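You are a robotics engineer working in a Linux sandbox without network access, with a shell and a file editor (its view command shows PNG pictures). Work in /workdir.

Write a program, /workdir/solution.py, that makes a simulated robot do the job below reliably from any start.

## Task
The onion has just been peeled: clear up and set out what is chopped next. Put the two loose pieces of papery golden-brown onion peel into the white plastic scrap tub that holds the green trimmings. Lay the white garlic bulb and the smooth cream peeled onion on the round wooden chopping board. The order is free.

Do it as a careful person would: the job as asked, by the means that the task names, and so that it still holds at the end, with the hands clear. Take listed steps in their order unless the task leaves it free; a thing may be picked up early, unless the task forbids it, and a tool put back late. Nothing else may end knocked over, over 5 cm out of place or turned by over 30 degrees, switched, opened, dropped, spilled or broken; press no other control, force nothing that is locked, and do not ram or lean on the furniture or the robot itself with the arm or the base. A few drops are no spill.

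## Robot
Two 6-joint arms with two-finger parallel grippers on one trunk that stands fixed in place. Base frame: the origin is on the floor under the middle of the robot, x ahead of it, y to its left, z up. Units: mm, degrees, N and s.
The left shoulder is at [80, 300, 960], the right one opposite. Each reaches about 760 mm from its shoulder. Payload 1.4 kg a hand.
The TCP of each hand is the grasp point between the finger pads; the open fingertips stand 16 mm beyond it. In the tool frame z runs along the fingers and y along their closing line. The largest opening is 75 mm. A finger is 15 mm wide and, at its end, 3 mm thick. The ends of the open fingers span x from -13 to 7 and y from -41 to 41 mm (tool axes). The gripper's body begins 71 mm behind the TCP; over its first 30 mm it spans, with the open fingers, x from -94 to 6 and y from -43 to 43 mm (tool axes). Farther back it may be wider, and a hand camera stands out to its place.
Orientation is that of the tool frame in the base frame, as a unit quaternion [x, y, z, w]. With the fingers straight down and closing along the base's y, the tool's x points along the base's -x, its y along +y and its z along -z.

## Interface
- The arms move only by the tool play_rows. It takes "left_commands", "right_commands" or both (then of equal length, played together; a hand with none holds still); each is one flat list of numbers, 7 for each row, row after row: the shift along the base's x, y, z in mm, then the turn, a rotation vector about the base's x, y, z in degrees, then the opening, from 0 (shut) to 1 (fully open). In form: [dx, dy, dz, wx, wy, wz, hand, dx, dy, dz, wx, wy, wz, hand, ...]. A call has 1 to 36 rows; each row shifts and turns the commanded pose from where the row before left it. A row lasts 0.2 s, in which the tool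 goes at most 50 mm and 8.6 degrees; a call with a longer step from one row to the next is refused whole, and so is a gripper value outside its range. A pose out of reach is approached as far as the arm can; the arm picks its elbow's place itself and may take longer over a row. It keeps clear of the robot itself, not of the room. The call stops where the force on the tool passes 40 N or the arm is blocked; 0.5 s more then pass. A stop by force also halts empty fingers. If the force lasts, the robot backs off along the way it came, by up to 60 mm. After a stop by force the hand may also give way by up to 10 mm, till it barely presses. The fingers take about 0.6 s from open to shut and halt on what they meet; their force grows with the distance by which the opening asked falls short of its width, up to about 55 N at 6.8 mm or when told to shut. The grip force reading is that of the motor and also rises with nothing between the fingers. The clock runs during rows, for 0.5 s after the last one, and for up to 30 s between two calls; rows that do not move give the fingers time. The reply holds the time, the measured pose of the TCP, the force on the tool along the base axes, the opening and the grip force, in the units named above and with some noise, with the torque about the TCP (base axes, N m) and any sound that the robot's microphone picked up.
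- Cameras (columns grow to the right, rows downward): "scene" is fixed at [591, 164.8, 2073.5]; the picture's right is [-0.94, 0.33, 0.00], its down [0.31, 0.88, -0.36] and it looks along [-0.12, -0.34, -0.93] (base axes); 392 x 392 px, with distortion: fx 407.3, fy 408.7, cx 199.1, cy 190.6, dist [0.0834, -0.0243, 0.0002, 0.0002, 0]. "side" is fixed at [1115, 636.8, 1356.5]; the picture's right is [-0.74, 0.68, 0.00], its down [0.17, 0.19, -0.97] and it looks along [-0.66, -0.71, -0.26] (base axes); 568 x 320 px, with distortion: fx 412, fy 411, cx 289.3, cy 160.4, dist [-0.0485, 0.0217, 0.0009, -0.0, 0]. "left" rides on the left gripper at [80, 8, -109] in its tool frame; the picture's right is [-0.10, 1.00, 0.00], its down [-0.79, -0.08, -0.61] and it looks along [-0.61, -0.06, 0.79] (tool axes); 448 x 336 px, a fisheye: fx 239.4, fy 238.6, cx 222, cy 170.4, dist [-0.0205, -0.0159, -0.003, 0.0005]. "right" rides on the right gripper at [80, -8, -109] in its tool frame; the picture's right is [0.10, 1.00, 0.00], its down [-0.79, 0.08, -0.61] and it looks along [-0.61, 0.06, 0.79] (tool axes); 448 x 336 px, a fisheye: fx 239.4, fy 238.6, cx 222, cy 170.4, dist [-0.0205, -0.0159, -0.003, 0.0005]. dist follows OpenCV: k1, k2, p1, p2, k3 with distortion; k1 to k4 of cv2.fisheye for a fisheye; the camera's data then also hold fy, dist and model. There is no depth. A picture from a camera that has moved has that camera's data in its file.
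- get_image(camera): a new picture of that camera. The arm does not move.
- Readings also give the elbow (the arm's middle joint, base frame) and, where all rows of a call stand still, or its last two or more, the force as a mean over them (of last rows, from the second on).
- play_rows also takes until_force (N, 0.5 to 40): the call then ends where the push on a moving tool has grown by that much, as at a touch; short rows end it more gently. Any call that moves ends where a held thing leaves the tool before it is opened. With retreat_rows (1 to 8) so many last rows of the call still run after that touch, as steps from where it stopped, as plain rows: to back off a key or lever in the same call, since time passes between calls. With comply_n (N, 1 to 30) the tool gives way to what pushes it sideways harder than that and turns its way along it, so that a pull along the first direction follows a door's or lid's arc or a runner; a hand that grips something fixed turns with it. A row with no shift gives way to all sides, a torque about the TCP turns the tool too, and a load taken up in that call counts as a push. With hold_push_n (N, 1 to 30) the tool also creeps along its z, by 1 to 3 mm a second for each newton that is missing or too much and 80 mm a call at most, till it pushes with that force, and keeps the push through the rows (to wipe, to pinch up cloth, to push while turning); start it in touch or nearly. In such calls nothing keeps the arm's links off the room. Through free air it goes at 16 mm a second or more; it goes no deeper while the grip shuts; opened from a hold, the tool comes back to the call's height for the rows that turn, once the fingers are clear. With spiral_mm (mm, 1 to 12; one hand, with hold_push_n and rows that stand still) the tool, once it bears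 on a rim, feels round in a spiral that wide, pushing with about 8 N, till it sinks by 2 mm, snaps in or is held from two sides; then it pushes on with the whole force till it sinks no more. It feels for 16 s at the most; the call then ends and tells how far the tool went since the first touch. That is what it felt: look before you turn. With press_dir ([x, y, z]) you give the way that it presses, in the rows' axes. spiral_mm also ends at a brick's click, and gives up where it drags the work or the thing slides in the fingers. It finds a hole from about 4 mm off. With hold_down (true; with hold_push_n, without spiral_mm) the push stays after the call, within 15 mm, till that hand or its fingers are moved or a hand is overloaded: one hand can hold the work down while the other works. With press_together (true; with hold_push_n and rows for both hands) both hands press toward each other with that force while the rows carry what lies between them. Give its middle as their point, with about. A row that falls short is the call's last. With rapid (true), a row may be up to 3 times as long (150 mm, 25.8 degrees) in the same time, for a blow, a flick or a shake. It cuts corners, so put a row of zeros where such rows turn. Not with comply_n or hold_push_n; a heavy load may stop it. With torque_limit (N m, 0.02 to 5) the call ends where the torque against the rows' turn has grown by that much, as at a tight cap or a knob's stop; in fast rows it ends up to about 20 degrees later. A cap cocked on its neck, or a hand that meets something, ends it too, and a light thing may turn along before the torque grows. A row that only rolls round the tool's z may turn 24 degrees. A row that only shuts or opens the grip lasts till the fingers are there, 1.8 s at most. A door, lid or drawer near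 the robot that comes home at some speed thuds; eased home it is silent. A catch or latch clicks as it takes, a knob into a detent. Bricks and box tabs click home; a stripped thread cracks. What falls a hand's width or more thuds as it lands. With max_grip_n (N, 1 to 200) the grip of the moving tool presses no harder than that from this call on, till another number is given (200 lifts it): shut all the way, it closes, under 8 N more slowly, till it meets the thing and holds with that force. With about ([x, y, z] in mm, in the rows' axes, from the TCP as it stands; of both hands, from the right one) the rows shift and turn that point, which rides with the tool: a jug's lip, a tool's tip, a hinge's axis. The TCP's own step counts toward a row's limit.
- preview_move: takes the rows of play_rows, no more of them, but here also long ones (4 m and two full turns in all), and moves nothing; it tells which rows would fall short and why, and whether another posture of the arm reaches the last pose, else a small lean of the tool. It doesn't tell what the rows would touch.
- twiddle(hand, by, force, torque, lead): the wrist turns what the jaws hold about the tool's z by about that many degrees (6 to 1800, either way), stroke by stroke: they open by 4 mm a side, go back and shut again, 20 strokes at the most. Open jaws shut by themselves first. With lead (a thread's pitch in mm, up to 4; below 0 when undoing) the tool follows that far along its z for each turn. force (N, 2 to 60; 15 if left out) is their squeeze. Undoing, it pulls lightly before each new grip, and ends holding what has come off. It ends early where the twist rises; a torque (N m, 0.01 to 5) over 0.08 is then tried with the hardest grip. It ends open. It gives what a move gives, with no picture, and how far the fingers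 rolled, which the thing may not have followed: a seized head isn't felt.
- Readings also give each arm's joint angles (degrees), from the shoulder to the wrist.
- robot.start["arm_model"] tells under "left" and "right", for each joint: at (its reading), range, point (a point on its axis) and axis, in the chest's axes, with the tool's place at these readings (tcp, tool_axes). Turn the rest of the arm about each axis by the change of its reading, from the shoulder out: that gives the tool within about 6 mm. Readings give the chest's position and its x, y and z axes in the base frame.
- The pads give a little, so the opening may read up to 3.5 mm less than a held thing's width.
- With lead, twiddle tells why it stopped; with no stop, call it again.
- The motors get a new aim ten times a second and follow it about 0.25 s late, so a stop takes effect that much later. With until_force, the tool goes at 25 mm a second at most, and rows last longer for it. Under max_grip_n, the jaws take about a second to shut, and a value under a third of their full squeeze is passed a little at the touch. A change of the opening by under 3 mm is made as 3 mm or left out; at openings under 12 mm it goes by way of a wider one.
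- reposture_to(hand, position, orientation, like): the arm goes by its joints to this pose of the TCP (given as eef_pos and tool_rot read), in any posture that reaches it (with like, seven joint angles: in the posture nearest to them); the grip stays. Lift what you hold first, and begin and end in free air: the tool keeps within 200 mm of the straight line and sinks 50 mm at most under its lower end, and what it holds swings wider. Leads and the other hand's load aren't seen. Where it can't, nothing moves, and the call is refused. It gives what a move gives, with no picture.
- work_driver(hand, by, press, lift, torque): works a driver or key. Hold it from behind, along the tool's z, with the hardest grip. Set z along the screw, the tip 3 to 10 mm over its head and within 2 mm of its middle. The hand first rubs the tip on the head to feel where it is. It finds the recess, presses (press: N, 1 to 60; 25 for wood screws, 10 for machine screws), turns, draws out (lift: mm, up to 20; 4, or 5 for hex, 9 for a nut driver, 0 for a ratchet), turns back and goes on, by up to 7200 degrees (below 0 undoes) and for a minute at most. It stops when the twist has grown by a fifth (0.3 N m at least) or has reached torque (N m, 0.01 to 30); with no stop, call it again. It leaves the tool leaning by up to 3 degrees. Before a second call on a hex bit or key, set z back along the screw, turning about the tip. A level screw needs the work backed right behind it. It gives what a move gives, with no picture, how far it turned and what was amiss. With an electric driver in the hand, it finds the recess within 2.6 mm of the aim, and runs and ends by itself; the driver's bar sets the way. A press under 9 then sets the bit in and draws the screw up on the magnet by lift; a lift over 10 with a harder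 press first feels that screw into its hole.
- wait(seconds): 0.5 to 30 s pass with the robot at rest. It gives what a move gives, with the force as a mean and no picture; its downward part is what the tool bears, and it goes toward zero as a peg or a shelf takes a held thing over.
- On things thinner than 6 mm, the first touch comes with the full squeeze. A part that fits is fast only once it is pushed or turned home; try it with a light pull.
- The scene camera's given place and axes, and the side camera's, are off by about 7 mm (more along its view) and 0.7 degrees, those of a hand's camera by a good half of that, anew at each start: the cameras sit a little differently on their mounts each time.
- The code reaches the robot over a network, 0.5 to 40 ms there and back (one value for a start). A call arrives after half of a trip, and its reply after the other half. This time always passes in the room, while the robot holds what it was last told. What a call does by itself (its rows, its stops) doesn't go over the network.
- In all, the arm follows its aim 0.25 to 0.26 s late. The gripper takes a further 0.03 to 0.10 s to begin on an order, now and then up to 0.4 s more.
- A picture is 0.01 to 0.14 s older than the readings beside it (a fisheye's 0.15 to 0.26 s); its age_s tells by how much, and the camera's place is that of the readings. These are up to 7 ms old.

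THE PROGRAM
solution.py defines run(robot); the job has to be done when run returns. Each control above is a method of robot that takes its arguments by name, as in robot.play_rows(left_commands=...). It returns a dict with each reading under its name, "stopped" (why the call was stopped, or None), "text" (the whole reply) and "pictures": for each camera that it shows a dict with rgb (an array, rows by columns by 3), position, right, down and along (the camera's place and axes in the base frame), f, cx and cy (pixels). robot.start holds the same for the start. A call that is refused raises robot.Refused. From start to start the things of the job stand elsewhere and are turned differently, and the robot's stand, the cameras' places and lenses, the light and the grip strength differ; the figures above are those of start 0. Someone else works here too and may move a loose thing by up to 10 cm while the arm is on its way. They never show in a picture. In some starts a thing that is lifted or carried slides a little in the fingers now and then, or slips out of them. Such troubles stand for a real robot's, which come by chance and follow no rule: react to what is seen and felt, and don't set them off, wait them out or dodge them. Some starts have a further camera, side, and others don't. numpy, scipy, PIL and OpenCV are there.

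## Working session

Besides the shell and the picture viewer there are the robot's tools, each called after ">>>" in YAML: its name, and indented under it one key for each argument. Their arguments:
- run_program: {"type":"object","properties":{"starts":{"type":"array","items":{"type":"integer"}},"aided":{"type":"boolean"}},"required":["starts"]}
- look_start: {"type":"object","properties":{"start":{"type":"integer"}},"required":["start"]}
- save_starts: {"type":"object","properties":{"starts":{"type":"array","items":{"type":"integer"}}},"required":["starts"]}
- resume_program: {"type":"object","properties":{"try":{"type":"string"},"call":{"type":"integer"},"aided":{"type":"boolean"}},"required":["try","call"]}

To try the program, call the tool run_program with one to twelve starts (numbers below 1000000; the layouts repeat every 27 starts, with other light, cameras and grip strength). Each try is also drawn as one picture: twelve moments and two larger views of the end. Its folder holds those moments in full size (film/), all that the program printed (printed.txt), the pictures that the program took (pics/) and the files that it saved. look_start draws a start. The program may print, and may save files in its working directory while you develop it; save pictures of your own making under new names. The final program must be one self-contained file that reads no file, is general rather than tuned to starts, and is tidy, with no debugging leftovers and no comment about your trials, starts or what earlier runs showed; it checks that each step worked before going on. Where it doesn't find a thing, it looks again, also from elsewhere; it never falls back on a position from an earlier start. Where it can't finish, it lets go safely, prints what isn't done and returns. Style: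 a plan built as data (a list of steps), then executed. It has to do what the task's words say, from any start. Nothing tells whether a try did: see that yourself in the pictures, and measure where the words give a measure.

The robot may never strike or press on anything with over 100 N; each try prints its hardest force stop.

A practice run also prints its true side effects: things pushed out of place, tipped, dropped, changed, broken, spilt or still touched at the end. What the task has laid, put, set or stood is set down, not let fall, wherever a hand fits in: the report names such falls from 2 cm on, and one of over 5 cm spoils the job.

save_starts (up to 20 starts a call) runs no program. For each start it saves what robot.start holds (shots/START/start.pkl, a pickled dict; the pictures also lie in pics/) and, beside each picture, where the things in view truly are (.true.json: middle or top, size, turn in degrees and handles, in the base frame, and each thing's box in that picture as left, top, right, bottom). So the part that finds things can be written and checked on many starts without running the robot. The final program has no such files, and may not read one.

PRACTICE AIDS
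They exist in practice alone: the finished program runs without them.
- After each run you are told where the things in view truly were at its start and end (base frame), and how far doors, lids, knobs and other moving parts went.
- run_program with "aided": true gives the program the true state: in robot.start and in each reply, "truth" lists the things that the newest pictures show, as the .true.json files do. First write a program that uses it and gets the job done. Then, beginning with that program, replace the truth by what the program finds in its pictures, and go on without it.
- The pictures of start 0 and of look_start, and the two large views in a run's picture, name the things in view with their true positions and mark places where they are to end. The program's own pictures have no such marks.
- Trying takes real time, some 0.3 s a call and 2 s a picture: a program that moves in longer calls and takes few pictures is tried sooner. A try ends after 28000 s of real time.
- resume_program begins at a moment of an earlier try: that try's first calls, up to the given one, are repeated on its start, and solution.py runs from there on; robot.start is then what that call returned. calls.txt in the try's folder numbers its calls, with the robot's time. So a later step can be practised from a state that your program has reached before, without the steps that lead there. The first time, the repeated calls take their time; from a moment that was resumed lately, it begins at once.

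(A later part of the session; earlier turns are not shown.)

View /tmp/a.png

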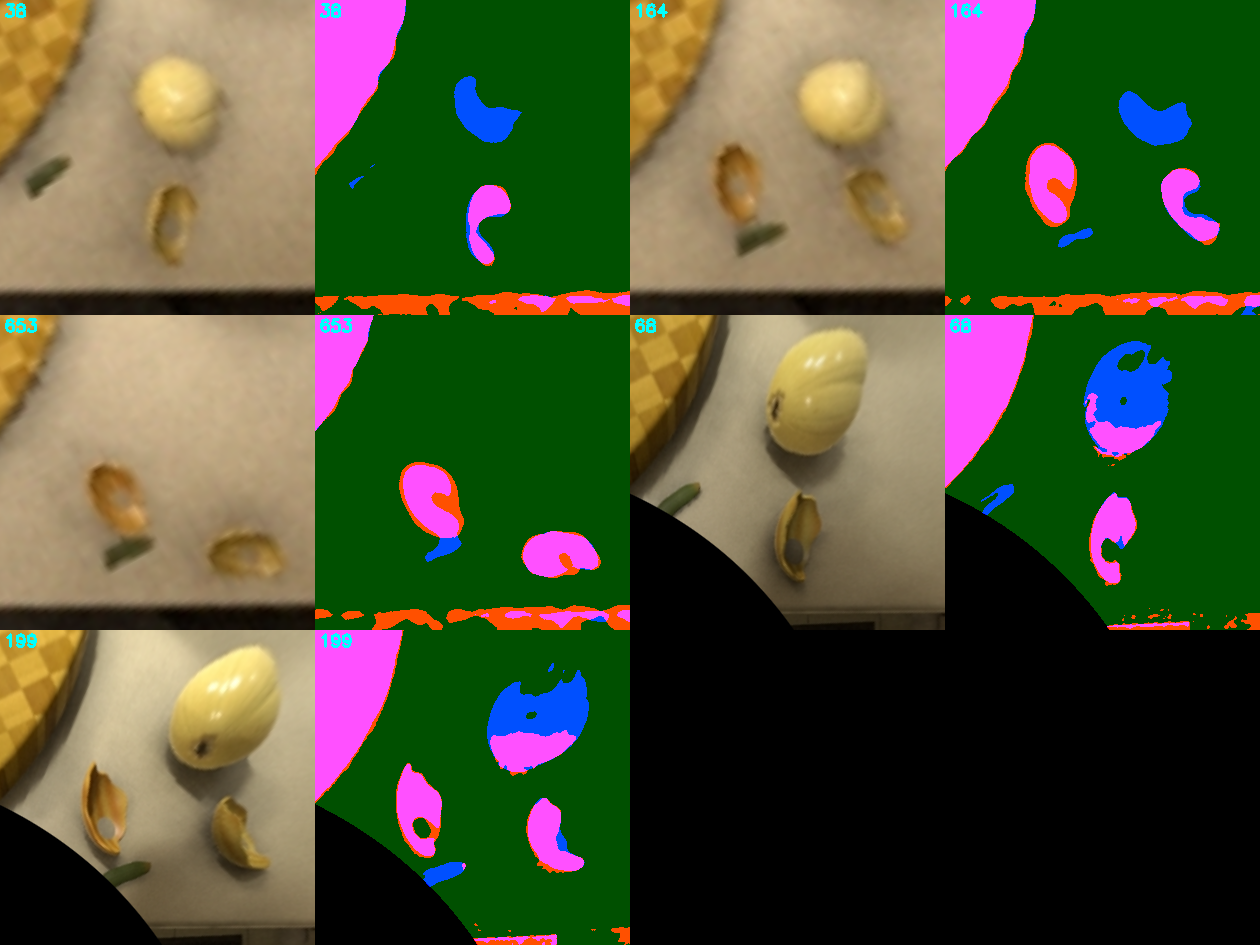

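View /tmp/b.png

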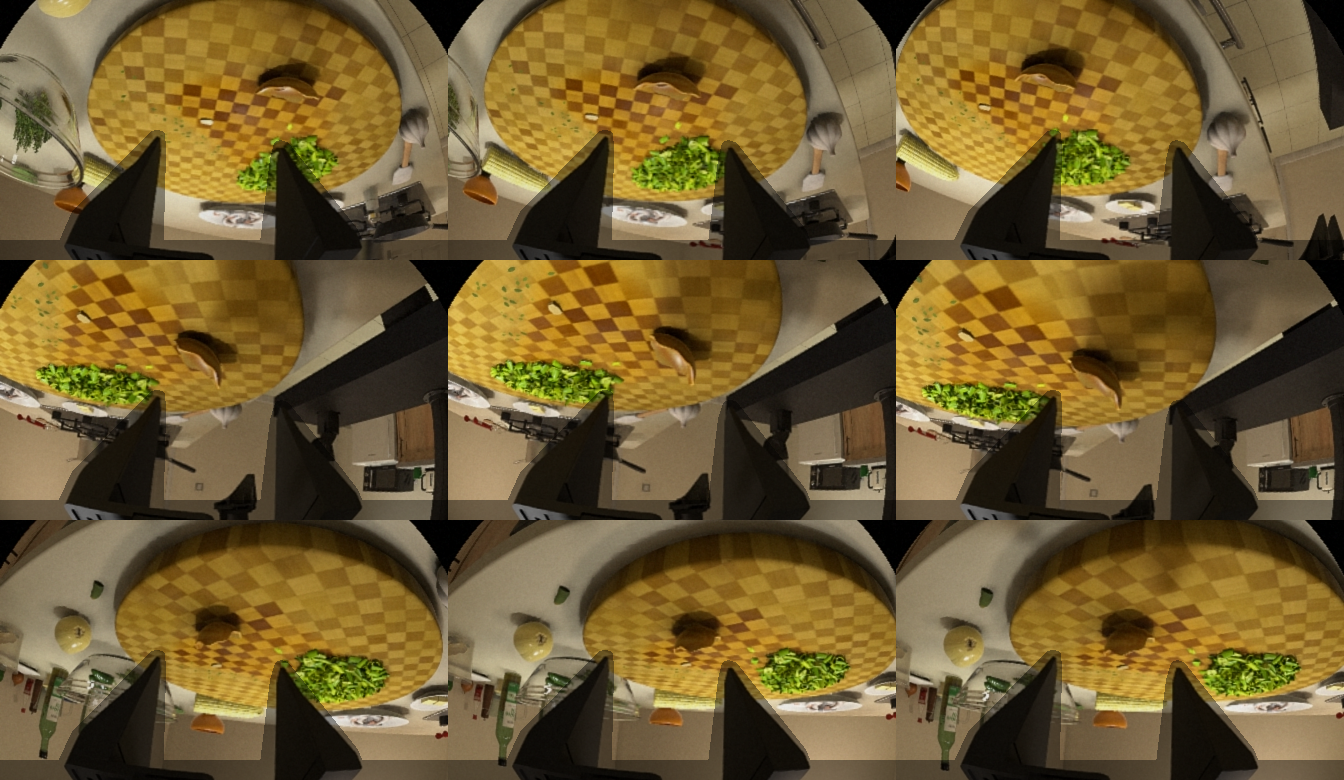

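```bash
cd /workdir && sed -n 1,420p dev/main.py
```

```text
"""Clears the onion peel into the scrap tub and lays the garlic and the onion on the chopping board.

The scene camera gives a map of the counter. Hand pictures are matched to the board's chequer in that
map, which corrects the readings of the soft arms. The peel has the colour of the board, so it is found
by its relief, from several views. A peel that is too far from the tub for one arm is set down between
the arms and taken on by the other.

Units are mm, degrees and N. A pose is (x, y, z, heading, outward tilt) of the TCP.
"""
import itertools
from collections import Counter, namedtuple

import cv2
import numpy as np
from scipy.ndimage import maximum_filter
from scipy.optimize import least_squares
from scipy.spatial.transform import Rotation

COUNTER_Z, BOARD_Z, BOARD_R = 910.0, 940.0, 228.0
TUB_Z, TUB_R = 995.0, 62.0
BOWL_Z = 1010.0
WIDE_OPEN = 75.0
TILTS = np.arange(4.0, 45.0, 4.0)
IMPOSSIBLE = 1e4
TRIES = 6

# belly and grasp: heights of the widest part and of the TCP; widths: what the jaws may read in a hold
Kind = namedtuple("Kind", "name radius height belly grasp grip widths")
PEEL = Kind("onion peel", 31, 28, 15, 20, 4, (8, 68))
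GARLIC = Kind("garlic bulb", 27, 51, 22, 28, 10, (40, 68))
ONION = Kind("peeled onion", 29, 58, 27, 28, 10, (44, 70))

Sighting = namedtuple("Sighting", "kind place heading score")  # place: on the ground under the thing
Step = namedtuple("Step", "kind goal count")

PLAN = [
    Step(PEEL, "in the tub", 1),
    Step(PEEL, "in the tub", 2),
    Step(ONION, "on the board", 1),
    Step(GARLIC, "on the board", 1),
]


class Trouble(Exception):
    """A part of a step did not work out."""


# ---------------------------------------------------------------------------------------- geometry

def turn(degrees):
    return Rotation.from_rotvec(degrees, degrees=True).as_matrix()


def turn_of(matrix):
    return Rotation.from_matrix(matrix).as_rotvec(degrees=True)


def unit(vectors):
    return vectors / np.linalg.norm(vectors, axis=-1, keepdims=True)


def toward(degrees):
    """Level unit vectors with these headings."""
    angle = np.radians(degrees)
    return np.stack([np.cos(angle), np.sin(angle), 0 * angle], -1)


def apart(a, b):
    """Distance as seen from above."""
    return np.hypot(a[..., 0] - b[..., 0], a[..., 1] - b[..., 1])


def askew(a, b):
    """Angle between two lines with these headings."""
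    return np.abs((a - b + 90) % 180 - 90)


def grid(centre, half, step, z):
    """A square of points, as a top view: rows run along -x, columns along -y."""
    offsets = np.arange(-half, half + step / 2, step)
    return np.stack(np.broadcast_arrays(centre[0] - offsets[:, None], centre[1] - offsets, float(z)), -1)


def poses_at(points, heading, tilt):
    return np.stack(np.broadcast_arrays(*np.moveaxis(points, -1, 0), heading, tilt), -1).astype(float)


def attitude(poses):
    """The tool's axes at these poses, as the columns of matrices."""
    angles = (poses[..., 3:] * [1, -1]).reshape(-1, 2)
    axes = Rotation.from_euler("ZY", angles, degrees=True).as_matrix()
    return axes.reshape(poses.shape[:-1] + (3, 3)) * [-1, 1, -1]


def shifted(poses, back=0.0, aside=0.0, up=0.0):
    """The poses drawn back along the fingers, moved along the closing line and raised."""
    points = poses[..., :3] + attitude(poses) @ [0, aside, -back] + [0, 0, up]
    return poses_at(points, poses[..., 3], poses[..., 4])


def placed(poses, points):
    """Points given in the tool's frame, at each of the poses."""
    return poses[..., None, :3] + points @ attitude(poses).swapaxes(-1, -2)


def finger_points(opening, side):
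    sections = [(16, -5, 3), (8, -12, 4), (-2, -21, 6), (-12, -30, 8), (-25, -43, 13), (-38, -55, 18),
                (-52, -94, 23), (-68, -94, 23)]  # z, least x, thickness
    return np.array([(x, side * (opening / 2 + y), z) for z, least, thickness in sections
                     for x in np.linspace(least, 7, 2 + (7 - least) // 16) for y in (0, thickness)])


def hand_points(opening):
    """The outline of the fingers, the gripper's body and the camera on its stalk."""
    body = itertools.product(np.linspace(-94, 6, 6), np.linspace(-43, 43, 5), [-71])
    stalk = itertools.product(np.linspace(-15, 80, 6), [0], [-115])
    camera = itertools.product((72, 100), (-24, 0, 24), (-130, -104))
    return np.vstack([finger_points(opening, 1), finger_points(opening, -1), *body, *stalk, *camera])


# ---------------------------------------------------------------------------------------- pictures

def blur(image, sigma):
    return cv2.GaussianBlur(np.asarray(image, np.float32), (0, 0), sigma)


def disc(radius):
    return cv2.getStructuringElement(cv2.MORPH_ELLIPSE, (2 * int(radius) + 1,) * 2)


def shrunk(mask, radius=1):
    return cv2.erode(mask.astype(np.uint8), disc(radius)) > 0


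def grown(mask, radius=1):
    return cv2.dilate(mask.astype(np.uint8), disc(radius)) > 0


def ramp(values, zero, one):
    return np.clip((values - zero) / (one - zero), 0, 1).astype(np.float32)


def slopes(image, step):
    return np.dstack([cv2.Sobel(image, -1, 1, 0), cv2.Sobel(image, -1, 0, 1)]) / (8 * step)


def peak(points, scores):
    index = np.unravel_index(scores.argmax(), scores.shape)
    return points[index].copy(), scores[index]


def is_brown(image):
    red, green, blue = np.moveaxis(image, -1, 0)
    return (blue < 0.5 * red) & (red > 1.04 * green) & (red > 45)


def is_green(image):
    red, green, blue = np.moveaxis(image, -1, 0)
    return (green > red) & (blue < 0.72 * green)


class View:
    """A picture with its camera's place and lens; free marks the pixels that the hand does not hide."""

    def __init__(self, picture, position=None, axes=None, free=None):
        self.picture = picture
        self.rgb = np.asarray(picture["rgb"], np.float32)
        self.position = np.array(picture["position"], float) if position is None else position
        self.axes = np.array([picture[k] for k in ("right", "down", "along")], float) if axes is None else axes
        self.free = np.ones(self.rgb.shape[:2], np.float32) if free is None else free
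        self.lens = np.array([[picture["f"], 0, picture["cx"]],
                              [0, picture.get("fy", picture["f"]), picture["cy"]], [0, 0, 1.0]])
        self.dist = np.array(picture.get("dist", np.zeros(5)), float)
        self.fisheye = picture.get("model") == "fisheye"

    def moved(self, shift, twist=(0, 0, 0)):
        return View(self.picture, self.position + shift, self.axes @ turn(twist).T, self.free)

    def project(self, points):
        x, y, z = np.moveaxis((points - self.position) @ self.axes.T, -1, 0)
        k = self.dist
        if self.fisheye:
            r = np.hypot(x, y) + 1e-9
            angle = np.minimum(np.arctan2(r, z), 1.4)
            scale = angle * np.polyval([*k[3::-1], 1], angle * angle) / r
            x, y = x * scale, y * scale
        else:
            x, y = x / np.maximum(z, 1), y / np.maximum(z, 1)
            r2 = x * x + y * y
            scale = np.polyval([k[4], k[1], k[0], 1], np.minimum(r2, 1))
            x, y = (x * scale + 2 * k[2] * x * y + k[3] * (r2 + 2 * x * x),
                    y * scale + 2 * k[3] * x * y + k[2] * (r2 + 2 * y * y))
        return np.stack([x, y], -1) * self.lens.diagonal()[:2] + self.lens[:2, 2]

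    def on_plane(self, pixels, z):
        undistort = cv2.fisheye.undistortPoints if self.fisheye else cv2.undistortPoints
        flat = undistort(np.array(pixels, float).reshape(-1, 1, 2), self.lens, self.dist)[:, 0]
        rays = np.c_[flat, np.ones(len(flat))] @ self.axes
        return self.position + rays * (z - self.position[2]) / np.minimum(rays[:, 2:], -1e-3)

    def sample(self, points, image=None):
        """The picture, or an image of its size, at a two-dimensional array of points."""
        pixels = self.project(points).astype(np.float32)
        return cv2.remap(self.rgb if image is None else image, pixels, None, cv2.INTER_LINEAR)

    def hide(self, points):
        """Marks what lies behind the hull of the points as not seen."""
        hull = cv2.convexHull(self.project(points).astype(np.int32))
        self.free[grown(cv2.fillConvexPoly(np.zeros(self.free.shape, np.uint8), hull, 1), 5)] = 0

    def sees(self, points):
        return self.sample(points, self.free) > 0.99

    def tints(self, board):
        """Each pixel's redness, blueness and brightness against the bare counter, as logarithms."""
        logs = np.log(blur(self.rgb, 0.8) + 5)
        tints = np.dstack([logs[..., 0] - logs[..., 1], logs[..., 2] - logs[..., 1], logs[..., 1]])
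        points = grid(board, 700, 8, COUNTER_Z)
        around = (apart(points, board) > BOARD_R + 15) & (points[..., 0] > board[0] - BOARD_R)
        samples = self.sample(points, tints)[around & self.sees(points) & (apart(points, self.position) < 600)]
        samples = samples[(samples[:, 1] > -0.45) & (samples[:, 2] > 4.2)]
        return tints - np.median(samples if len(samples) > 30 else tints.reshape(-1, 3), 0)


# ---------------------------------------------------------------------------------------- the board

def chequer(image, step):
    """The wood's pattern with even contrast, and where there is wood."""
    wood = shrunk(is_brown(image)).astype(np.float32)

    def smooth(values, sigma):
        return blur(values * wood, sigma / step) / (blur(wood, sigma / step) + 1e-3)

    grey = np.log(image[..., 0] + image[..., 1] + 10)
    detail = smooth(grey, 1.8) - smooth(grey, 11)
    return detail / np.sqrt(smooth(detail * detail, 14) + 4e-4) * wood, wood


def landmarks(image, step):
    """Pattern, wood and greens as the channels of one image."""
    red, green, blue = np.moveaxis(image, -1, 0)
    top = np.maximum(red, green) + 1
    vivid = ramp(1 - blue / top, 0.42, 0.62)
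    greens = vivid * ramp((green - red) / top, -0.05, 0.05)
    channels = np.dstack([0.7 * chequer(image, step)[0], vivid - greens - 0.5, greens - 0.15])
    return (channels * shrunk(top > 45)[..., None]).astype(np.float32)


class Board:
    """The board as the scene camera shows it: the reference for the hand cameras."""

    def __init__(self, scene):
        self.scene = scene
        self.centre = self.find_centre(scene)
        self.points = grid(self.centre, 260, 2, BOARD_Z)
        self.image = scene.sample(self.points)
        inside = apart(self.points, self.centre) < BOARD_R - 4
        self.pattern, self.wood = (layer * inside for layer in chequer(self.image, 2))

    @staticmethod
    def find_centre(scene):
        points = grid((600, 150), 700, 2, BOARD_Z)
        image = scene.sample(points)
        vivid = (image[..., 2] < 0.45 * image[..., :2].max(-1)) & (image[..., 0] > 45)
        outlines = cv2.findContours(grown(shrunk(vivid, 2), 2).astype(np.uint8), cv2.RETR_EXTERNAL,
                                    cv2.CHAIN_APPROX_NONE)[0]
        outline = max(outlines, key=cv2.contourArea, default=None)
        if outline is None or cv2.contourArea(outline) < 15000:
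            raise Trouble("the board is not in view")
        rim = points[outline[:, 0, 1], outline[:, 0, 0]]
        centre = rim[:, :2].mean(0)
        for loss in ("soft_l1", "cauchy"):
            centre = least_squares(lambda c: apart(rim, c) - BOARD_R + 1, centre, loss=loss, f_scale=2).x
        return np.r_[centre, BOARD_Z]

    def ground(self, points):
        return np.where(apart(points, self.centre) < BOARD_R, BOARD_Z, COUNTER_Z)

    def locate(self, view, wide):
        """The view moved to where it fits the board, or None."""
        span, reach, keep = (7.5, 11, 6) if wide else (1.5, 3, 2)
        points = grid(self.centre, 240, 4, BOARD_Z)
        known = landmarks(self.scene.sample(grid(self.centre, 240 + 4 * reach, 4, BOARD_Z)), 4)
        slant = apart(points, view.position) / (view.position[2] - BOARD_Z)
        weight = (1 / (1 + (slant / 2) ** 4)).astype(np.float32)[..., None]
        leans, swings = np.arange(-span, span + 0.1, 1.5), np.arange(-(span // 3) * 3, span + 0.1, 3)
        guesses = []
        for twist in itertools.product(leans, leans, swings):
            seen = landmarks(view.moved(0, twist).sample(points), 4)
            norm = (seen * seen * weight).sum() * (weight * (seen[..., 1:2] != 0)).sum()
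            match = cv2.matchTemplate(known, seen * weight, cv2.TM_CCORR) / np.sqrt(norm + 1)
            i, j = np.unravel_index(match.argmax(), match.shape)
            guesses.append((match[i, j], (4 * (reach - i), 4 * (reach - j), 0), twist))
        fits = [self.refine(view.moved(shift, twist), view, 30 if wide else 5)
                for _, shift, twist in sorted(guesses, reverse=True)[:keep]]
        likeness, best = max(((self.likeness(fit), fit) for fit in fits if fit), key=lambda pair: pair[0],
                             default=(0, None))
        return best if likeness > 0.25 else None

    def refine(self, view, prior, doubt):
        """Matches patches of the chequer and solves for the camera, which is within doubt of the prior."""
        for _ in range(3):
            pattern, wood = chequer(view.sample(self.points), 2)
            near = apart(self.points, view.position) < 4.5 * (view.position[2] - BOARD_Z)
            shared = cv2.blur(wood * self.wood * near, (21, 21))
            seen_at, lies_at = [], []
            for i, j in itertools.product(range(20, 242, 11), repeat=2):
                if shared[i, j] < 0.7:
                    continue
                match = cv2.matchTemplate(self.pattern[i - 15:i + 16, j - 15:j + 16],
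                                          pattern[i - 10:i + 11, j - 10:j + 11], cv2.TM_CCOEFF_NORMED)
                a, b = np.unravel_index(match.argmax(), match.shape)
                if match[a, b] > 0.6 and 0 < a < 10 and 0 < b < 10:
                    lines = np.array([match[a - 1:a + 2, b], match[a, b - 1:b + 2]])
                    offset = [a - 5, b - 5] + (lines @ [1, 0, -1]) / (lines @ [2, -4, 2] - 1e-9)
                    seen_at.append(self.points[i, j])
                    lies_at.append(self.points[i, j, :2] - 2 * offset)
            if len(seen_at) < 8:
                return None
            pixels = view.project(np.array(seen_at))

            def misfit(change):
                trial = view.moved(change[:3], change[3:])
                return np.r_[(trial.on_plane(pixels, BOARD_Z)[:, :2] - lies_at).ravel(),
                             (trial.position - prior.position) / doubt,
                             turn_of(trial.axes.T @ prior.axes) * 4 / doubt]

            fit = least_squares(misfit, np.zeros(6), loss="cauchy")
            view = view.moved(fit.x[:3], fit.x[3:])
        return view if (np.hypot(*fit.fun[:-6].reshape(-1, 2).T) < 2).sum() >= 25 else None

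    def likeness(self, view):
        """Compares the wood's stains, which tell one square from another."""
        image = view.sample(self.points)
        both = shrunk(is_brown(image)) * self.wood

        def stains(top):
            logs = np.log(top[..., :2] + 10) @ np.array([[1, 1], [0, -1]], np.float32) * both[..., None]
            fine, coarse = (blur(logs, s) / (blur(both, s) + 1e-3)[..., None] for s in (1.2, 15))
            return (fine - coarse)[both > 0]

        a, b = stains(image), stains(self.image)
        return np.mean((a * b).sum(0) / np.sqrt((a * a).sum(0) * (b * b).sum(0) + 1e-9))


# ---------------------------------------------------------------------------------------- finding things

def ring_scores(view, points, radius):
    """For each point of a grid: how much of a level ring round it shows as an edge, however faint."""
    step = apart(points[0, 0], points[0, 1])
    sees = shrunk(view.sees(points), 2)
    slope = slopes(np.log(blur(view.sample(points).sum(-1), 1 / step) + 30), step) @ [1, 1j] * sees
    energy = blur(np.abs(slope) ** 2, 2 / step) + 0.003 ** 2
    offsets = np.arange(-(radius // step) - 4, radius // step + 5) * step
    spokes = offsets + 1j * offsets[:, None]
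    ring = np.exp(-0.5 * ((np.abs(spokes) - radius) / 2) ** 2)
    ring /= ring.sum()

    def gather(image, kernel):
        return cv2.filter2D(image.astype(np.float32), -1, kernel, borderType=cv2.BORDER_CONSTANT)

    along = sum(gather(blur(part(slope ** 2), 1.5 / step) / energy, part(ring * np.exp(2j * np.angle(spokes))))
                for part in (np.real, np.imag))
    return along / np.maximum(gather(sees, ring), 0.7)


def find_tub(view, board, around, half):
    """The middle of a ring of the tub's size that has green trimmings or peel on the floor inside it."""
    step = 2 if half > 200 else 1
    rim, floor = (grid(around, half + 70, step, z) for z in (TUB_Z, COUNTER_Z + 8))
    red, blue, light = np.moveaxis(view.sample(floor, view.tints(board.centre)), -1, 0)
    scraps = ((red < -0.1) | (red > 0.1)) & (blue < -0.1) & view.sees(floor)
    share = cv2.blur(scraps.astype(np.float32), (80 // step,) * 2)
    free = (apart(rim, board.centre) > BOARD_R + 40) & (rim[..., 0] > board.centre[0] - BOARD_R - 40)
    scores = ring_scores(view, rim, TUB_R) * (0.6 + 0.4 * ramp(share, 0.01, 0.05))
    place, score = peak(rim, scores * free * (apart(rim, around) < half))
    return (place, score) if score > 0.4 else (None, score)


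def find_bowl(scene, board):
    """Middle and radius of the big glass bowl, whose rim is all that shows of it; or None."""
    points = grid(board.centre, 660, 3, BOWL_Z)
    off_board = apart(points, board.centre) > BOARD_R + 60
    (place, score), radius = max(((peak(points, ring_scores(scene, points, radius) * off_board), radius)
                                  for radius in range(129, 160, 5)), key=lambda found: found[0][1])
    return (place, radius) if score > 0.6 else None


def find_ball(kind, view, board, around, half):
    """Looks for a round patch of the size and colour of the smooth onion or the ribbed garlic."""
    red, blue, light = np.moveaxis(view.tints(board.centre), -1, 0)
    if kind is ONION:
        like = ramp(blue, -0.1, -0.22) * ramp(blue, -0.66, -0.52) * ramp(red, 0.2, 0.13) * ramp(red, -0.08, -0.02)
    else:
        like = (ramp(red + (0.45 if view.fisheye else 0.8) * blue, 0.01, 0.05) * ramp(red, 0, 0.025)
                * ramp(red, 0.2, 0.14) * ramp(blue, -0.3, -0.15))
    like *= ramp(light, -1.2, -0.8)
    angles = np.radians(np.arange(0, 360, 15))[:, None]

    def mean(image, centres, scales):
        sight = unit(centres - view.position)
        across = unit(np.cross(sight, view.axes[1]))[:, None]
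        circle = kind.radius * (np.cos(angles) * across + np.sin(angles) * np.cross(sight[:, None], across))
        layers = np.dstack([image * view.free, view.free])
        sums = sum(view.sample(centres[:, None] + scale * circle, layers) for scale in scales).sum(1)
        return sums[:, 0] / np.maximum(sums[:, 1], 0.6 * len(scales) * len(angles))

    centres = grid(around, half, 6, 0).reshape(-1, 3)
    centres = centres[(centres[:, 0] > board.centre[0] - BOARD_R - 35) & (centres[:, 0] < board.centre[0] + 160)]
    centres[:, 2] = board.ground(centres) + kind.belly
    scores = mean(like, centres, (0.35, 0.7)) - mean(like, centres, (1.35, 1.35, 1.8))
    if kind is GARLIC:
        ribs = mean(np.abs(light - blur(light, 3 if view.fisheye else 1.5)), centres, (0.2, 0.4))
        scores *= 0.3 + 0.7 * ramp(ribs, 0.006, 0.02)
    centre, score = peak(centres, scores)
    centres = grid(centre, 9, 1, centre[2]).reshape(-1, 3)
    centre, _ = peak(centres, mean(like, centres, (0.7, 0.85, 0.95)) - mean(like, centres, (1.05, 1.15, 1.3)))
    return Sighting(kind, centre - [0, 0, kind.belly], 0, score) if score > 0.45 else None
```

```bash
cd /workdir && sed -n 420,760p dev/main.py
```

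```text
def find_stray_peels(scene, board):
    """Brown patches of a peel's size on the counter."""
    points = grid(board.centre, 760, 2, COUNTER_Z + PEEL.belly)
    red, blue, light = np.moveaxis(scene.sample(points, scene.tints(board.centre)), -1, 0)
    brown = (red > 0.1) & (blue < -0.3) & (apart(points, board.centre) > BOARD_R + 8)
    count, labels = cv2.connectedComponents(grown(shrunk(brown, 3), 3).astype(np.uint8))
    found = []
    for label in range(1, count):
        patch = points[labels == label]
        place = patch.mean(0) - [0, 0, PEEL.belly]
        if 200 < len(patch) < 800 and apart(patch, place).max() < 45 and -260 < place[0] - board.centre[0] < 60:
            found.append(Sighting(PEEL, place, 0, 0))
    return found


def relief(views, points, heights):
    """For each height over a grid: how much better the views agree there than on the ground behind."""
    step, size, margin = apart(points[0, 0], points[0, 1]), len(points), 30
    ground = points[0, 0, 2]
    wide = grid(points[size // 2, size // 2], (size // 2 + margin) * step, step, ground)
    textures = []
    for view in views:
        image = blur(view.sample(wide, blur(view.rgb, 0.5)), 1.2 / step)
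        usable = shrunk(view.sees(wide) & (image[..., 0] > 0.98 * image[..., 1]), 2)
        slope = slopes(np.log(image + 12) @ np.float32([0.45, 0.45, 0.1]), step) * usable[..., None]
        textures.append(slope / np.sqrt(blur((slope * slope).sum(-1), 2.2 / step) + 1e-4)[..., None])

    def agreement(a, b):
        return blur((a * b).sum(-1), 2.2 / step)

    def raised(view, image, height):
        scale = 1 / (1 - height / (view.position[2] - ground))
        row, column = (points[0, 0, :2] - view.position[:2]) / step * (1 - scale) + margin
        return cv2.warpAffine(image, np.array([[scale, 0, column], [0, scale, row]]), (size, size),
                              flags=cv2.INTER_LINEAR | cv2.WARP_INVERSE_MAP)

    flat = [[agreement(a, b) for b in textures if b is not a] for a in textures]
    flat = [(np.max(maps, 0) + np.mean(maps, 0)) / 2 for maps in flat]
    layers = []
    for height in heights:
        pairs = itertools.combinations([raised(v, t, height) for v, t in zip(views, textures)], 2)
        layers.append(np.mean([agreement(*pair) for pair in pairs], 0)
                      - np.mean([raised(v, f, height) for v, f in zip(views, flat)], 0))
    return np.array(layers)


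def shell(lean):
    """Points of a peel, half an ellipsoid, that lies on the ground rolled by this angle."""
    around, below = np.meshgrid(np.arange(0, 360, 10), np.radians([0, 5, 14, 28, 42, 56]))
    points = toward(around) * np.cos(below)[..., None] - np.sin(below)[..., None] * [0, 0, 1]
    points = (points.reshape(-1, 3) * (29, 19, 17)) @ turn([lean, 0, 0]).T
    return points - [0, (points[:, 1].max() + points[:, 1].min()) / 2, points[:, 2].min() - (1 if lean else 3)]


def find_peels(views, board, around, half):
    """Peel-shaped reliefs on the same ground as the given place, the clearest first."""
    step, reach, pad = 1.5, 14, 38
    points = grid(around, (half + 45) // 3 * 3, step, around[2])
    layers = maximum_filter(relief(views, points, np.arange(0, 37, 3)), (3, 1, 1))
    promise = blur(np.maximum(layers[2:].max(0), 0), 10 / step)
    promise *= (board.ground(points) == around[2]) & (apart(points, around) < half)
    layers = np.pad(layers, ((0, 0), (pad, pad), (pad, pad)))
    shapes = [(heading, shell(lean) @ turn([0, 0, heading]).T) for lean in (0, 25, 45, 180)
              for heading in range(0, 360 if lean % 180 else 180, 10)]
    found = []
    while promise.max() > 0.03 and len(found) < 6:
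        i, j = np.unravel_index(promise.argmax(), promise.shape)
        windows = np.lib.stride_tricks.sliding_window_view(
            layers[:, i:i + 2 * pad + 1, j:j + 2 * pad + 1], (2 * reach + 1,) * 2, (1, 2))
        places = grid(points[i, j], reach * step, step, around[2])
        fits = []
        for heading, shape in shapes:
            rows, columns, levels = np.round(shape / [-step, -step, 3] + [pad - reach, pad - reach, 0]).astype(int).T
            place, score = peak(places, windows[levels, rows, columns].mean(0))
            fits.append(Sighting(PEEL, place, heading, score))
        found.append(max(fits, key=lambda fit: fit.score))
        promise *= (apart(points, points[i, j]) > 25) & (apart(points, found[-1].place) > 35)
    found.sort(key=lambda fit: -fit.score)
    return [fit for k, fit in enumerate(found)
            if fit.score > 0.07 and all(apart(fit.place, other.place) > 42 for other in found[:k])]


# ---------------------------------------------------------------------------------------- obstacles

class Terrain:
    """A height map of all that the hand has to keep clear of."""

    MARGINS = {2: 1.0, 6: 0.3, 12: 0.1}  # sideways margin: cost of each mm that lies within it

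    def __init__(self, points, heights):
        self.points, self.heights = points, heights
        self.layers = {margin: cv2.dilate(heights, disc(margin / 2)) for margin in (*self.MARGINS, 24)}

    @classmethod
    def from_scene(cls, scene, board, known):
        """Ground, greens, bowl and clutter; a patch of clutter counts as high as it is wide."""
        points = grid(board.centre - [0, 100, 0], 750, 2, COUNTER_Z)
        heights = board.ground(points).astype(np.float32)
        on_board = apart(points, board.centre) < BOARD_R - 8
        top = scene.sample(points + [0, 0, 40])
        greens = shrunk(grown(is_green(top) & on_board, 2), 2)
        depth = 2 * cv2.distanceTransform(greens.astype(np.uint8), cv2.DIST_L2, 5)
        heights += np.where(greens, np.minimum(6 + 0.8 * depth, 28), 0)
        heights += 4 * (on_board & ~greens & (top[..., 2] > 0.45 * top[..., 0]))
        red, blue, light = np.moveaxis(scene.sample(points, scene.tints(board.centre)), -1, 0)
        clutter = (np.hypot(red, blue / 2) > 0.11) | (light < -0.9)
        clutter &= (points[..., 0] > board.centre[0] - BOARD_R - 10) & scene.sees(points)
        for middle, radius in [(board.centre, BOARD_R + 12), *known]:
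            shown_at = scene.on_plane(scene.project(middle), COUNTER_Z)[0]
            clutter &= apart(points, shown_at) > 1.03 * radius
        width = 4 * cv2.distanceTransform(clutter.astype(np.uint8), cv2.DIST_L2, 5)
        for height in (8, 14, 24, 40, 60, 90):
            heights = np.maximum(heights, grown(width > height, height / 4) * np.float32(COUNTER_Z + height))
        bowl = find_bowl(scene, board)
        if bowl:
            heights[apart(points, bowl[0]) < bowl[1] + 6] = BOWL_Z
        return cls(points, heights)

    def with_things(self, sightings, tub):
        heights = self.heights.copy()
        for seen in sightings:
            spot = apart(self.points, seen.place) < seen.kind.radius
            heights[spot] = np.maximum(heights[spot], seen.place[2] + seen.kind.height)
        if tub is not None:
            radius = apart(self.points, tub)
            wall = COUNTER_Z + 10 + (TUB_Z - COUNTER_Z - 10) * ramp(radius, TUB_R - 13, TUB_R - 4)
            heights = np.where(radius < TUB_R + 3, wall, heights)
        return Terrain(self.points, heights)

    def depth(self, points, margin):
        """How far the deepest of each set of points lies under the map, widened by the margin."""
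        cells = np.clip(np.round((self.points[0, 0, :2] - points[..., :2]) / 2), 0, len(self.points) - 1).astype(int)
        return (self.layers[margin][cells[..., 0], cells[..., 1]] - points[..., 2]).max(-1)

    def crowding(self, points):
        return sum(cost * np.clip(self.depth(points, margin), 0, 100 * cost + 15)
                   for margin, cost in self.MARGINS.items())


# ---------------------------------------------------------------------------------------- the arms

class Arm:
    """One arm, moved in true poses: shift, twist and mount are what its readings are off by."""

    def __init__(self, robot, side):
        self.robot, self.side = robot, side
        self.shoulder = np.array([60.0, 300.0 if side == "left" else -300.0, 960.0])
        self.reply = robot.start
        self.aim = self.reading()
        self.opening = WIDE_OPEN
        self.shift, self.twist, self.mount, self.lag = np.zeros((4, 3))
        self.brightest = 0
        self.calibrated = False
        self.load = None

    def reading(self):
        return (np.array(self.reply[self.side + "_eef_pos"]),
                Rotation.from_quat(self.reply[self.side + "_tool_rot"]).as_matrix())

    def width(self):
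        return self.reply[self.side + "_width"]

    def bearing(self, points):
        return np.degrees(np.arctan2(points[..., 1] - self.shoulder[1], points[..., 0] - self.shoulder[0]))

    def skew(self, points):
        """The turn from read to true axes; it goes round with the shoulder."""
        bearing = self.bearing(points)
        twist = toward(bearing) * self.twist[0] + toward(bearing + 90) * self.twist[1] + [0, 0, self.twist[2]]
        return turn(twist.reshape(-1, 3)).reshape(twist.shape + (3,))

    def pose(self):
        point, axes = self.reading()
        axes = self.skew(point) @ axes
        heading = np.degrees(np.arctan2(-axes[0, 1], axes[1, 1]))
        return np.r_[point + self.shift, heading, np.degrees(np.arctan2(axes[:, 2] @ toward(heading), -axes[2, 2]))]

    def as_read(self, poses):
        return poses[..., :3] - self.shift, self.skew(poses).swapaxes(-1, -2) @ attitude(poses)

    def strain(self, poses):
        """A cost that grows near the limits of reach and of the wrist, and is IMPOSSIBLE beyond them."""
        points, axes = self.as_read(poses)
        wrist = points + axes @ [-44.3, 0, -166.0]
        out, left = toward(self.bearing(wrist)), toward(self.bearing(wrist) + 90)
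        fingers = axes[..., 2]
        pitch = np.arctan2((fingers * out).sum(-1), fingers[..., 2]) % (2 * np.pi)
        far = apart(wrist, self.shoulder) - 20 - 74.1 * np.sin(pitch)
        high = wrist[..., 2] - self.shoulder[2] - 74.1 * np.cos(pitch)
        stretch, upper, lower = np.hypot(far, high), 264.0, 252.2
        bend = np.arccos(np.clip((stretch ** 2 - upper ** 2 - lower ** 2) / (2 * upper * lower), -1, 1))
        forearm = np.arctan2(far, high) - np.arctan2(lower * np.sin(bend), upper + lower * np.cos(bend)) + bend
        flex = np.abs(np.degrees(pitch - forearm) - 13.76)
        roll = np.degrees(np.arccos(np.clip(-(axes[..., 0] * unit(np.cross(fingers, left))).sum(-1), -1, 1)))
        slack = np.minimum.reduce([(510 - stretch) / 20, (87 - flex) / 8, (115 - roll) / 15, (stretch - 150) / 40])
        return np.where(slack > 0, 3 * np.clip(1 - slack, 0, 1) ** 2, IMPOSSIBLE)

    def play(self, rows, **options):
        for first in range(0, len(rows), 36):
            commands = [float(value) for row in rows[first:first + 36] for value in (*row, self.opening / WIDE_OPEN)]
            self.reply = self.robot.play_rows(**{self.side + "_commands": commands}, **options)
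            if self.reply["stopped"]:
                self.aim, self.lag = self.reading(), np.zeros(3)
                raise Trouble(f"the {self.side} arm stopped: {self.reply['stopped']}")

    def follow(self, poses, pace):
        """Goes through the poses in straight lines, by at most pace in a row."""
        rows = []
        for point, axes in zip(*self.as_read(np.array(poses))):
            change = np.r_[point + self.lag - self.aim[0], turn_of(axes @ self.aim[1].T)]
            count = int(max(np.linalg.norm(change[:3]) / pace, np.linalg.norm(change[3:]) / 6)) + 1
            rows += [change / count] * count
            self.aim = point + self.lag, axes
        self.play(rows + [np.zeros(6)])

    def settle(self, pose, pace=10, within=1.5):
        """Goes to the pose and makes up for what the soft joints fall short by."""
        self.follow([pose], pace)
        for _ in range(3):
            error = pose[:3] - self.pose()[:3]
            if np.abs(error).max() < within:
                break
            self.lag = np.clip(self.lag + 0.8 * error, -14, 14)
            self.follow([pose], pace)

    def outline(self):
        """The hand with what it holds, in the tool's frame."""
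        points = hand_points(max(self.width(), self.opening))
        return points if self.load is None else np.vstack([points, self.load])

    def travel(self, goal, terrain):
        """Goes straight to the goal, but higher wherever the hand or its load would pass too low."""
        start = self.pose()
        way = np.linspace(start, goal, int(np.abs((goal - start) * [1, 1, 1, 4, 4]).max() / 20) + 2)
        for _ in range(3):
            lifts = np.maximum(terrain.depth(placed(way, self.outline()), 24) + 16, 0)
            steps = np.abs(np.subtract.outer(*[np.arange(len(way))] * 2))
            way[:, 2] += (lifts - 12 * np.maximum(steps - 1, 0)).max(1)
            for _ in range(30):
                beyond = self.strain(way) >= IMPOSSIBLE
                inward = np.sign(apart(way, self.shoulder) - 330)[:, None] * toward(self.bearing(way))
                way[beyond, :3] -= 3 * inward[beyond]
        self.lag = np.zeros(3)
        self.follow([*way, goal], 34 if self.load is None else 24)

    def set_opening(self, opening, **options):
        self.opening = min(opening, WIDE_OPEN)
        self.play([np.zeros(6)] * 3, **options)

    def viewpoint(self, place, terrain):
        """A pose from which the camera sees the place steeply, ahead of the fingers."""
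        far, z, tilt = (a.ravel() for a in np.meshgrid(np.arange(220, 620, 10), np.arange(1030, 1130, 10), TILTS))
        bearing = self.bearing(place)
        poses = poses_at(self.shoulder * [1, 1, 0] + far[:, None] * toward(bearing) + z[:, None] * [0, 0, 1],
                         bearing, tilt)
        sight = place - placed(poses, np.array([[80, 0, -109]]))[:, 0]
        slant = np.degrees(np.arctan2(sight @ toward(bearing), -sight[:, 2]))
        cost = (np.maximum(slant, 30) + 0.15 * np.abs(np.linalg.norm(sight, axis=1) - 220) + 0.05 * tilt
                + 2 * np.maximum(np.abs(tilt + 18 - slant) - 3, 0) + self.strain(poses)
                + 2 * np.maximum(terrain.depth(placed(poses, self.outline()), 24) + 20, 0))
        return poses[cost.argmin()]

    def swung(self, pose, degrees):
        """The pose turned about the shoulder."""
        return np.r_[self.shoulder + turn([0, 0, degrees]) @ (pose[:3] - self.shoulder), pose[3] + degrees, pose[4]]

    def rest_pose(self):
        bearing = np.copysign(29, self.shoulder[1])
        return poses_at(self.shoulder + 215 * toward(bearing) + [0, 0, 90], bearing, 10)

    def view(self):
        """A picture from the hand, placed as well as the arm knows."""
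        point, axes = self.reading()
        view = View(self.robot.get_image(camera=self.side)["pictures"][self.side])
        if self.width() > WIDE_OPEN - 1:
            self.sight_fingertips(view, point, axes)
        view = view.moved(axes @ self.mount)
        view.free[240:] = 0
        for part in (finger_points(self.width(), 1), finger_points(self.width(), -1), self.load):
            if part is not None:
                view.hide(point + part @ axes.T)
        skew = self.skew(point)
        return View(view.picture, point + self.shift + skew @ (view.position - point), view.axes @ skew.T, view.free)

    def sight_fingertips(self, view, point, axes):
        """Finds how the camera sits on its mount from where the tips of the open fingers show."""
        self.brightest = np.maximum(self.brightest, view.rgb.max(-1))
        tips, shown = point + np.array([[7, 38.5, 14.5], [7, -38.5, 14.5]]) @ axes.T, []
        for column, row in np.round(view.project(tips)).astype(int):
            cut = cv2.resize(self.brightest[row - 18:row + 32, column - 22:column + 23], None, fx=4, fy=4,
                             interpolation=cv2.INTER_CUBIC)
            dark = cut < 0.55 * np.percentile(cut[-40:], 20) + 0.45 * np.median(cut[:100])
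            labels = cv2.connectedComponents(dark.astype(np.uint8))[1]
            rows, columns = np.nonzero(labels == np.bincount(labels[-8:].ravel(), minlength=2)[1:].argmax() + 1)
            if len(rows) == 0:
                return
            shown.append([column - 22.4 + columns[rows < rows.min() + 6].mean() / 4, row - 18.4 + rows.min() / 4])
        fit = least_squares(lambda mount: (view.moved(axes @ mount).project(tips) - shown).ravel(), np.zeros(3))
        if np.abs(fit.fun).max() < 1 and np.linalg.norm(fit.x) < 14:
            self.mount = fit.x

    def correct(self, assumed, located):
        """Takes over what the board has shown about the camera's true place."""
        point = self.reading()[0]
        change = located.axes.T @ assumed.axes
        self.shift = located.position + change @ (point + self.shift - assumed.position) - point
        self.twist = turn([0, 0, -self.bearing(point)]) @ turn_of(change @ self.skew(point))
        self.calibrated = True


# ---------------------------------------------------------------------------------------- the job

class Job:
    def __init__(self, robot):
        self.robot = robot
        self.arms = [Arm(robot, "left"), Arm(robot, "right")]
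        self.board = self.fixtures = self.tub = None
        self.balls, self.peels = {}, []
        self.binned = 0

    # ---- looking

    def terrain(self, without=None):
        sightings = [seen for seen in (*self.balls.values(), *self.peels) if seen and seen is not without]
        return self.fixtures.with_things(sightings, self.tub)

    def rest(self, arm):
        if apart(arm.pose(), arm.rest_pose()) < 25:
            return
        if self.fixtures:
            arm.travel(arm.rest_pose(), self.terrain())
        else:
            arm.follow([np.maximum(arm.pose(), [0, -np.inf, 1030, -np.inf, -np.inf]), arm.rest_pose()], 30)

    def take_stock(self):
        """Takes the hands out of the way and maps the counter afresh."""
        for arm in self.arms:
            self.rest(arm)
        scene = View(self.robot.get_image(camera="scene")["pictures"]["scene"])
        for arm in self.arms:
```

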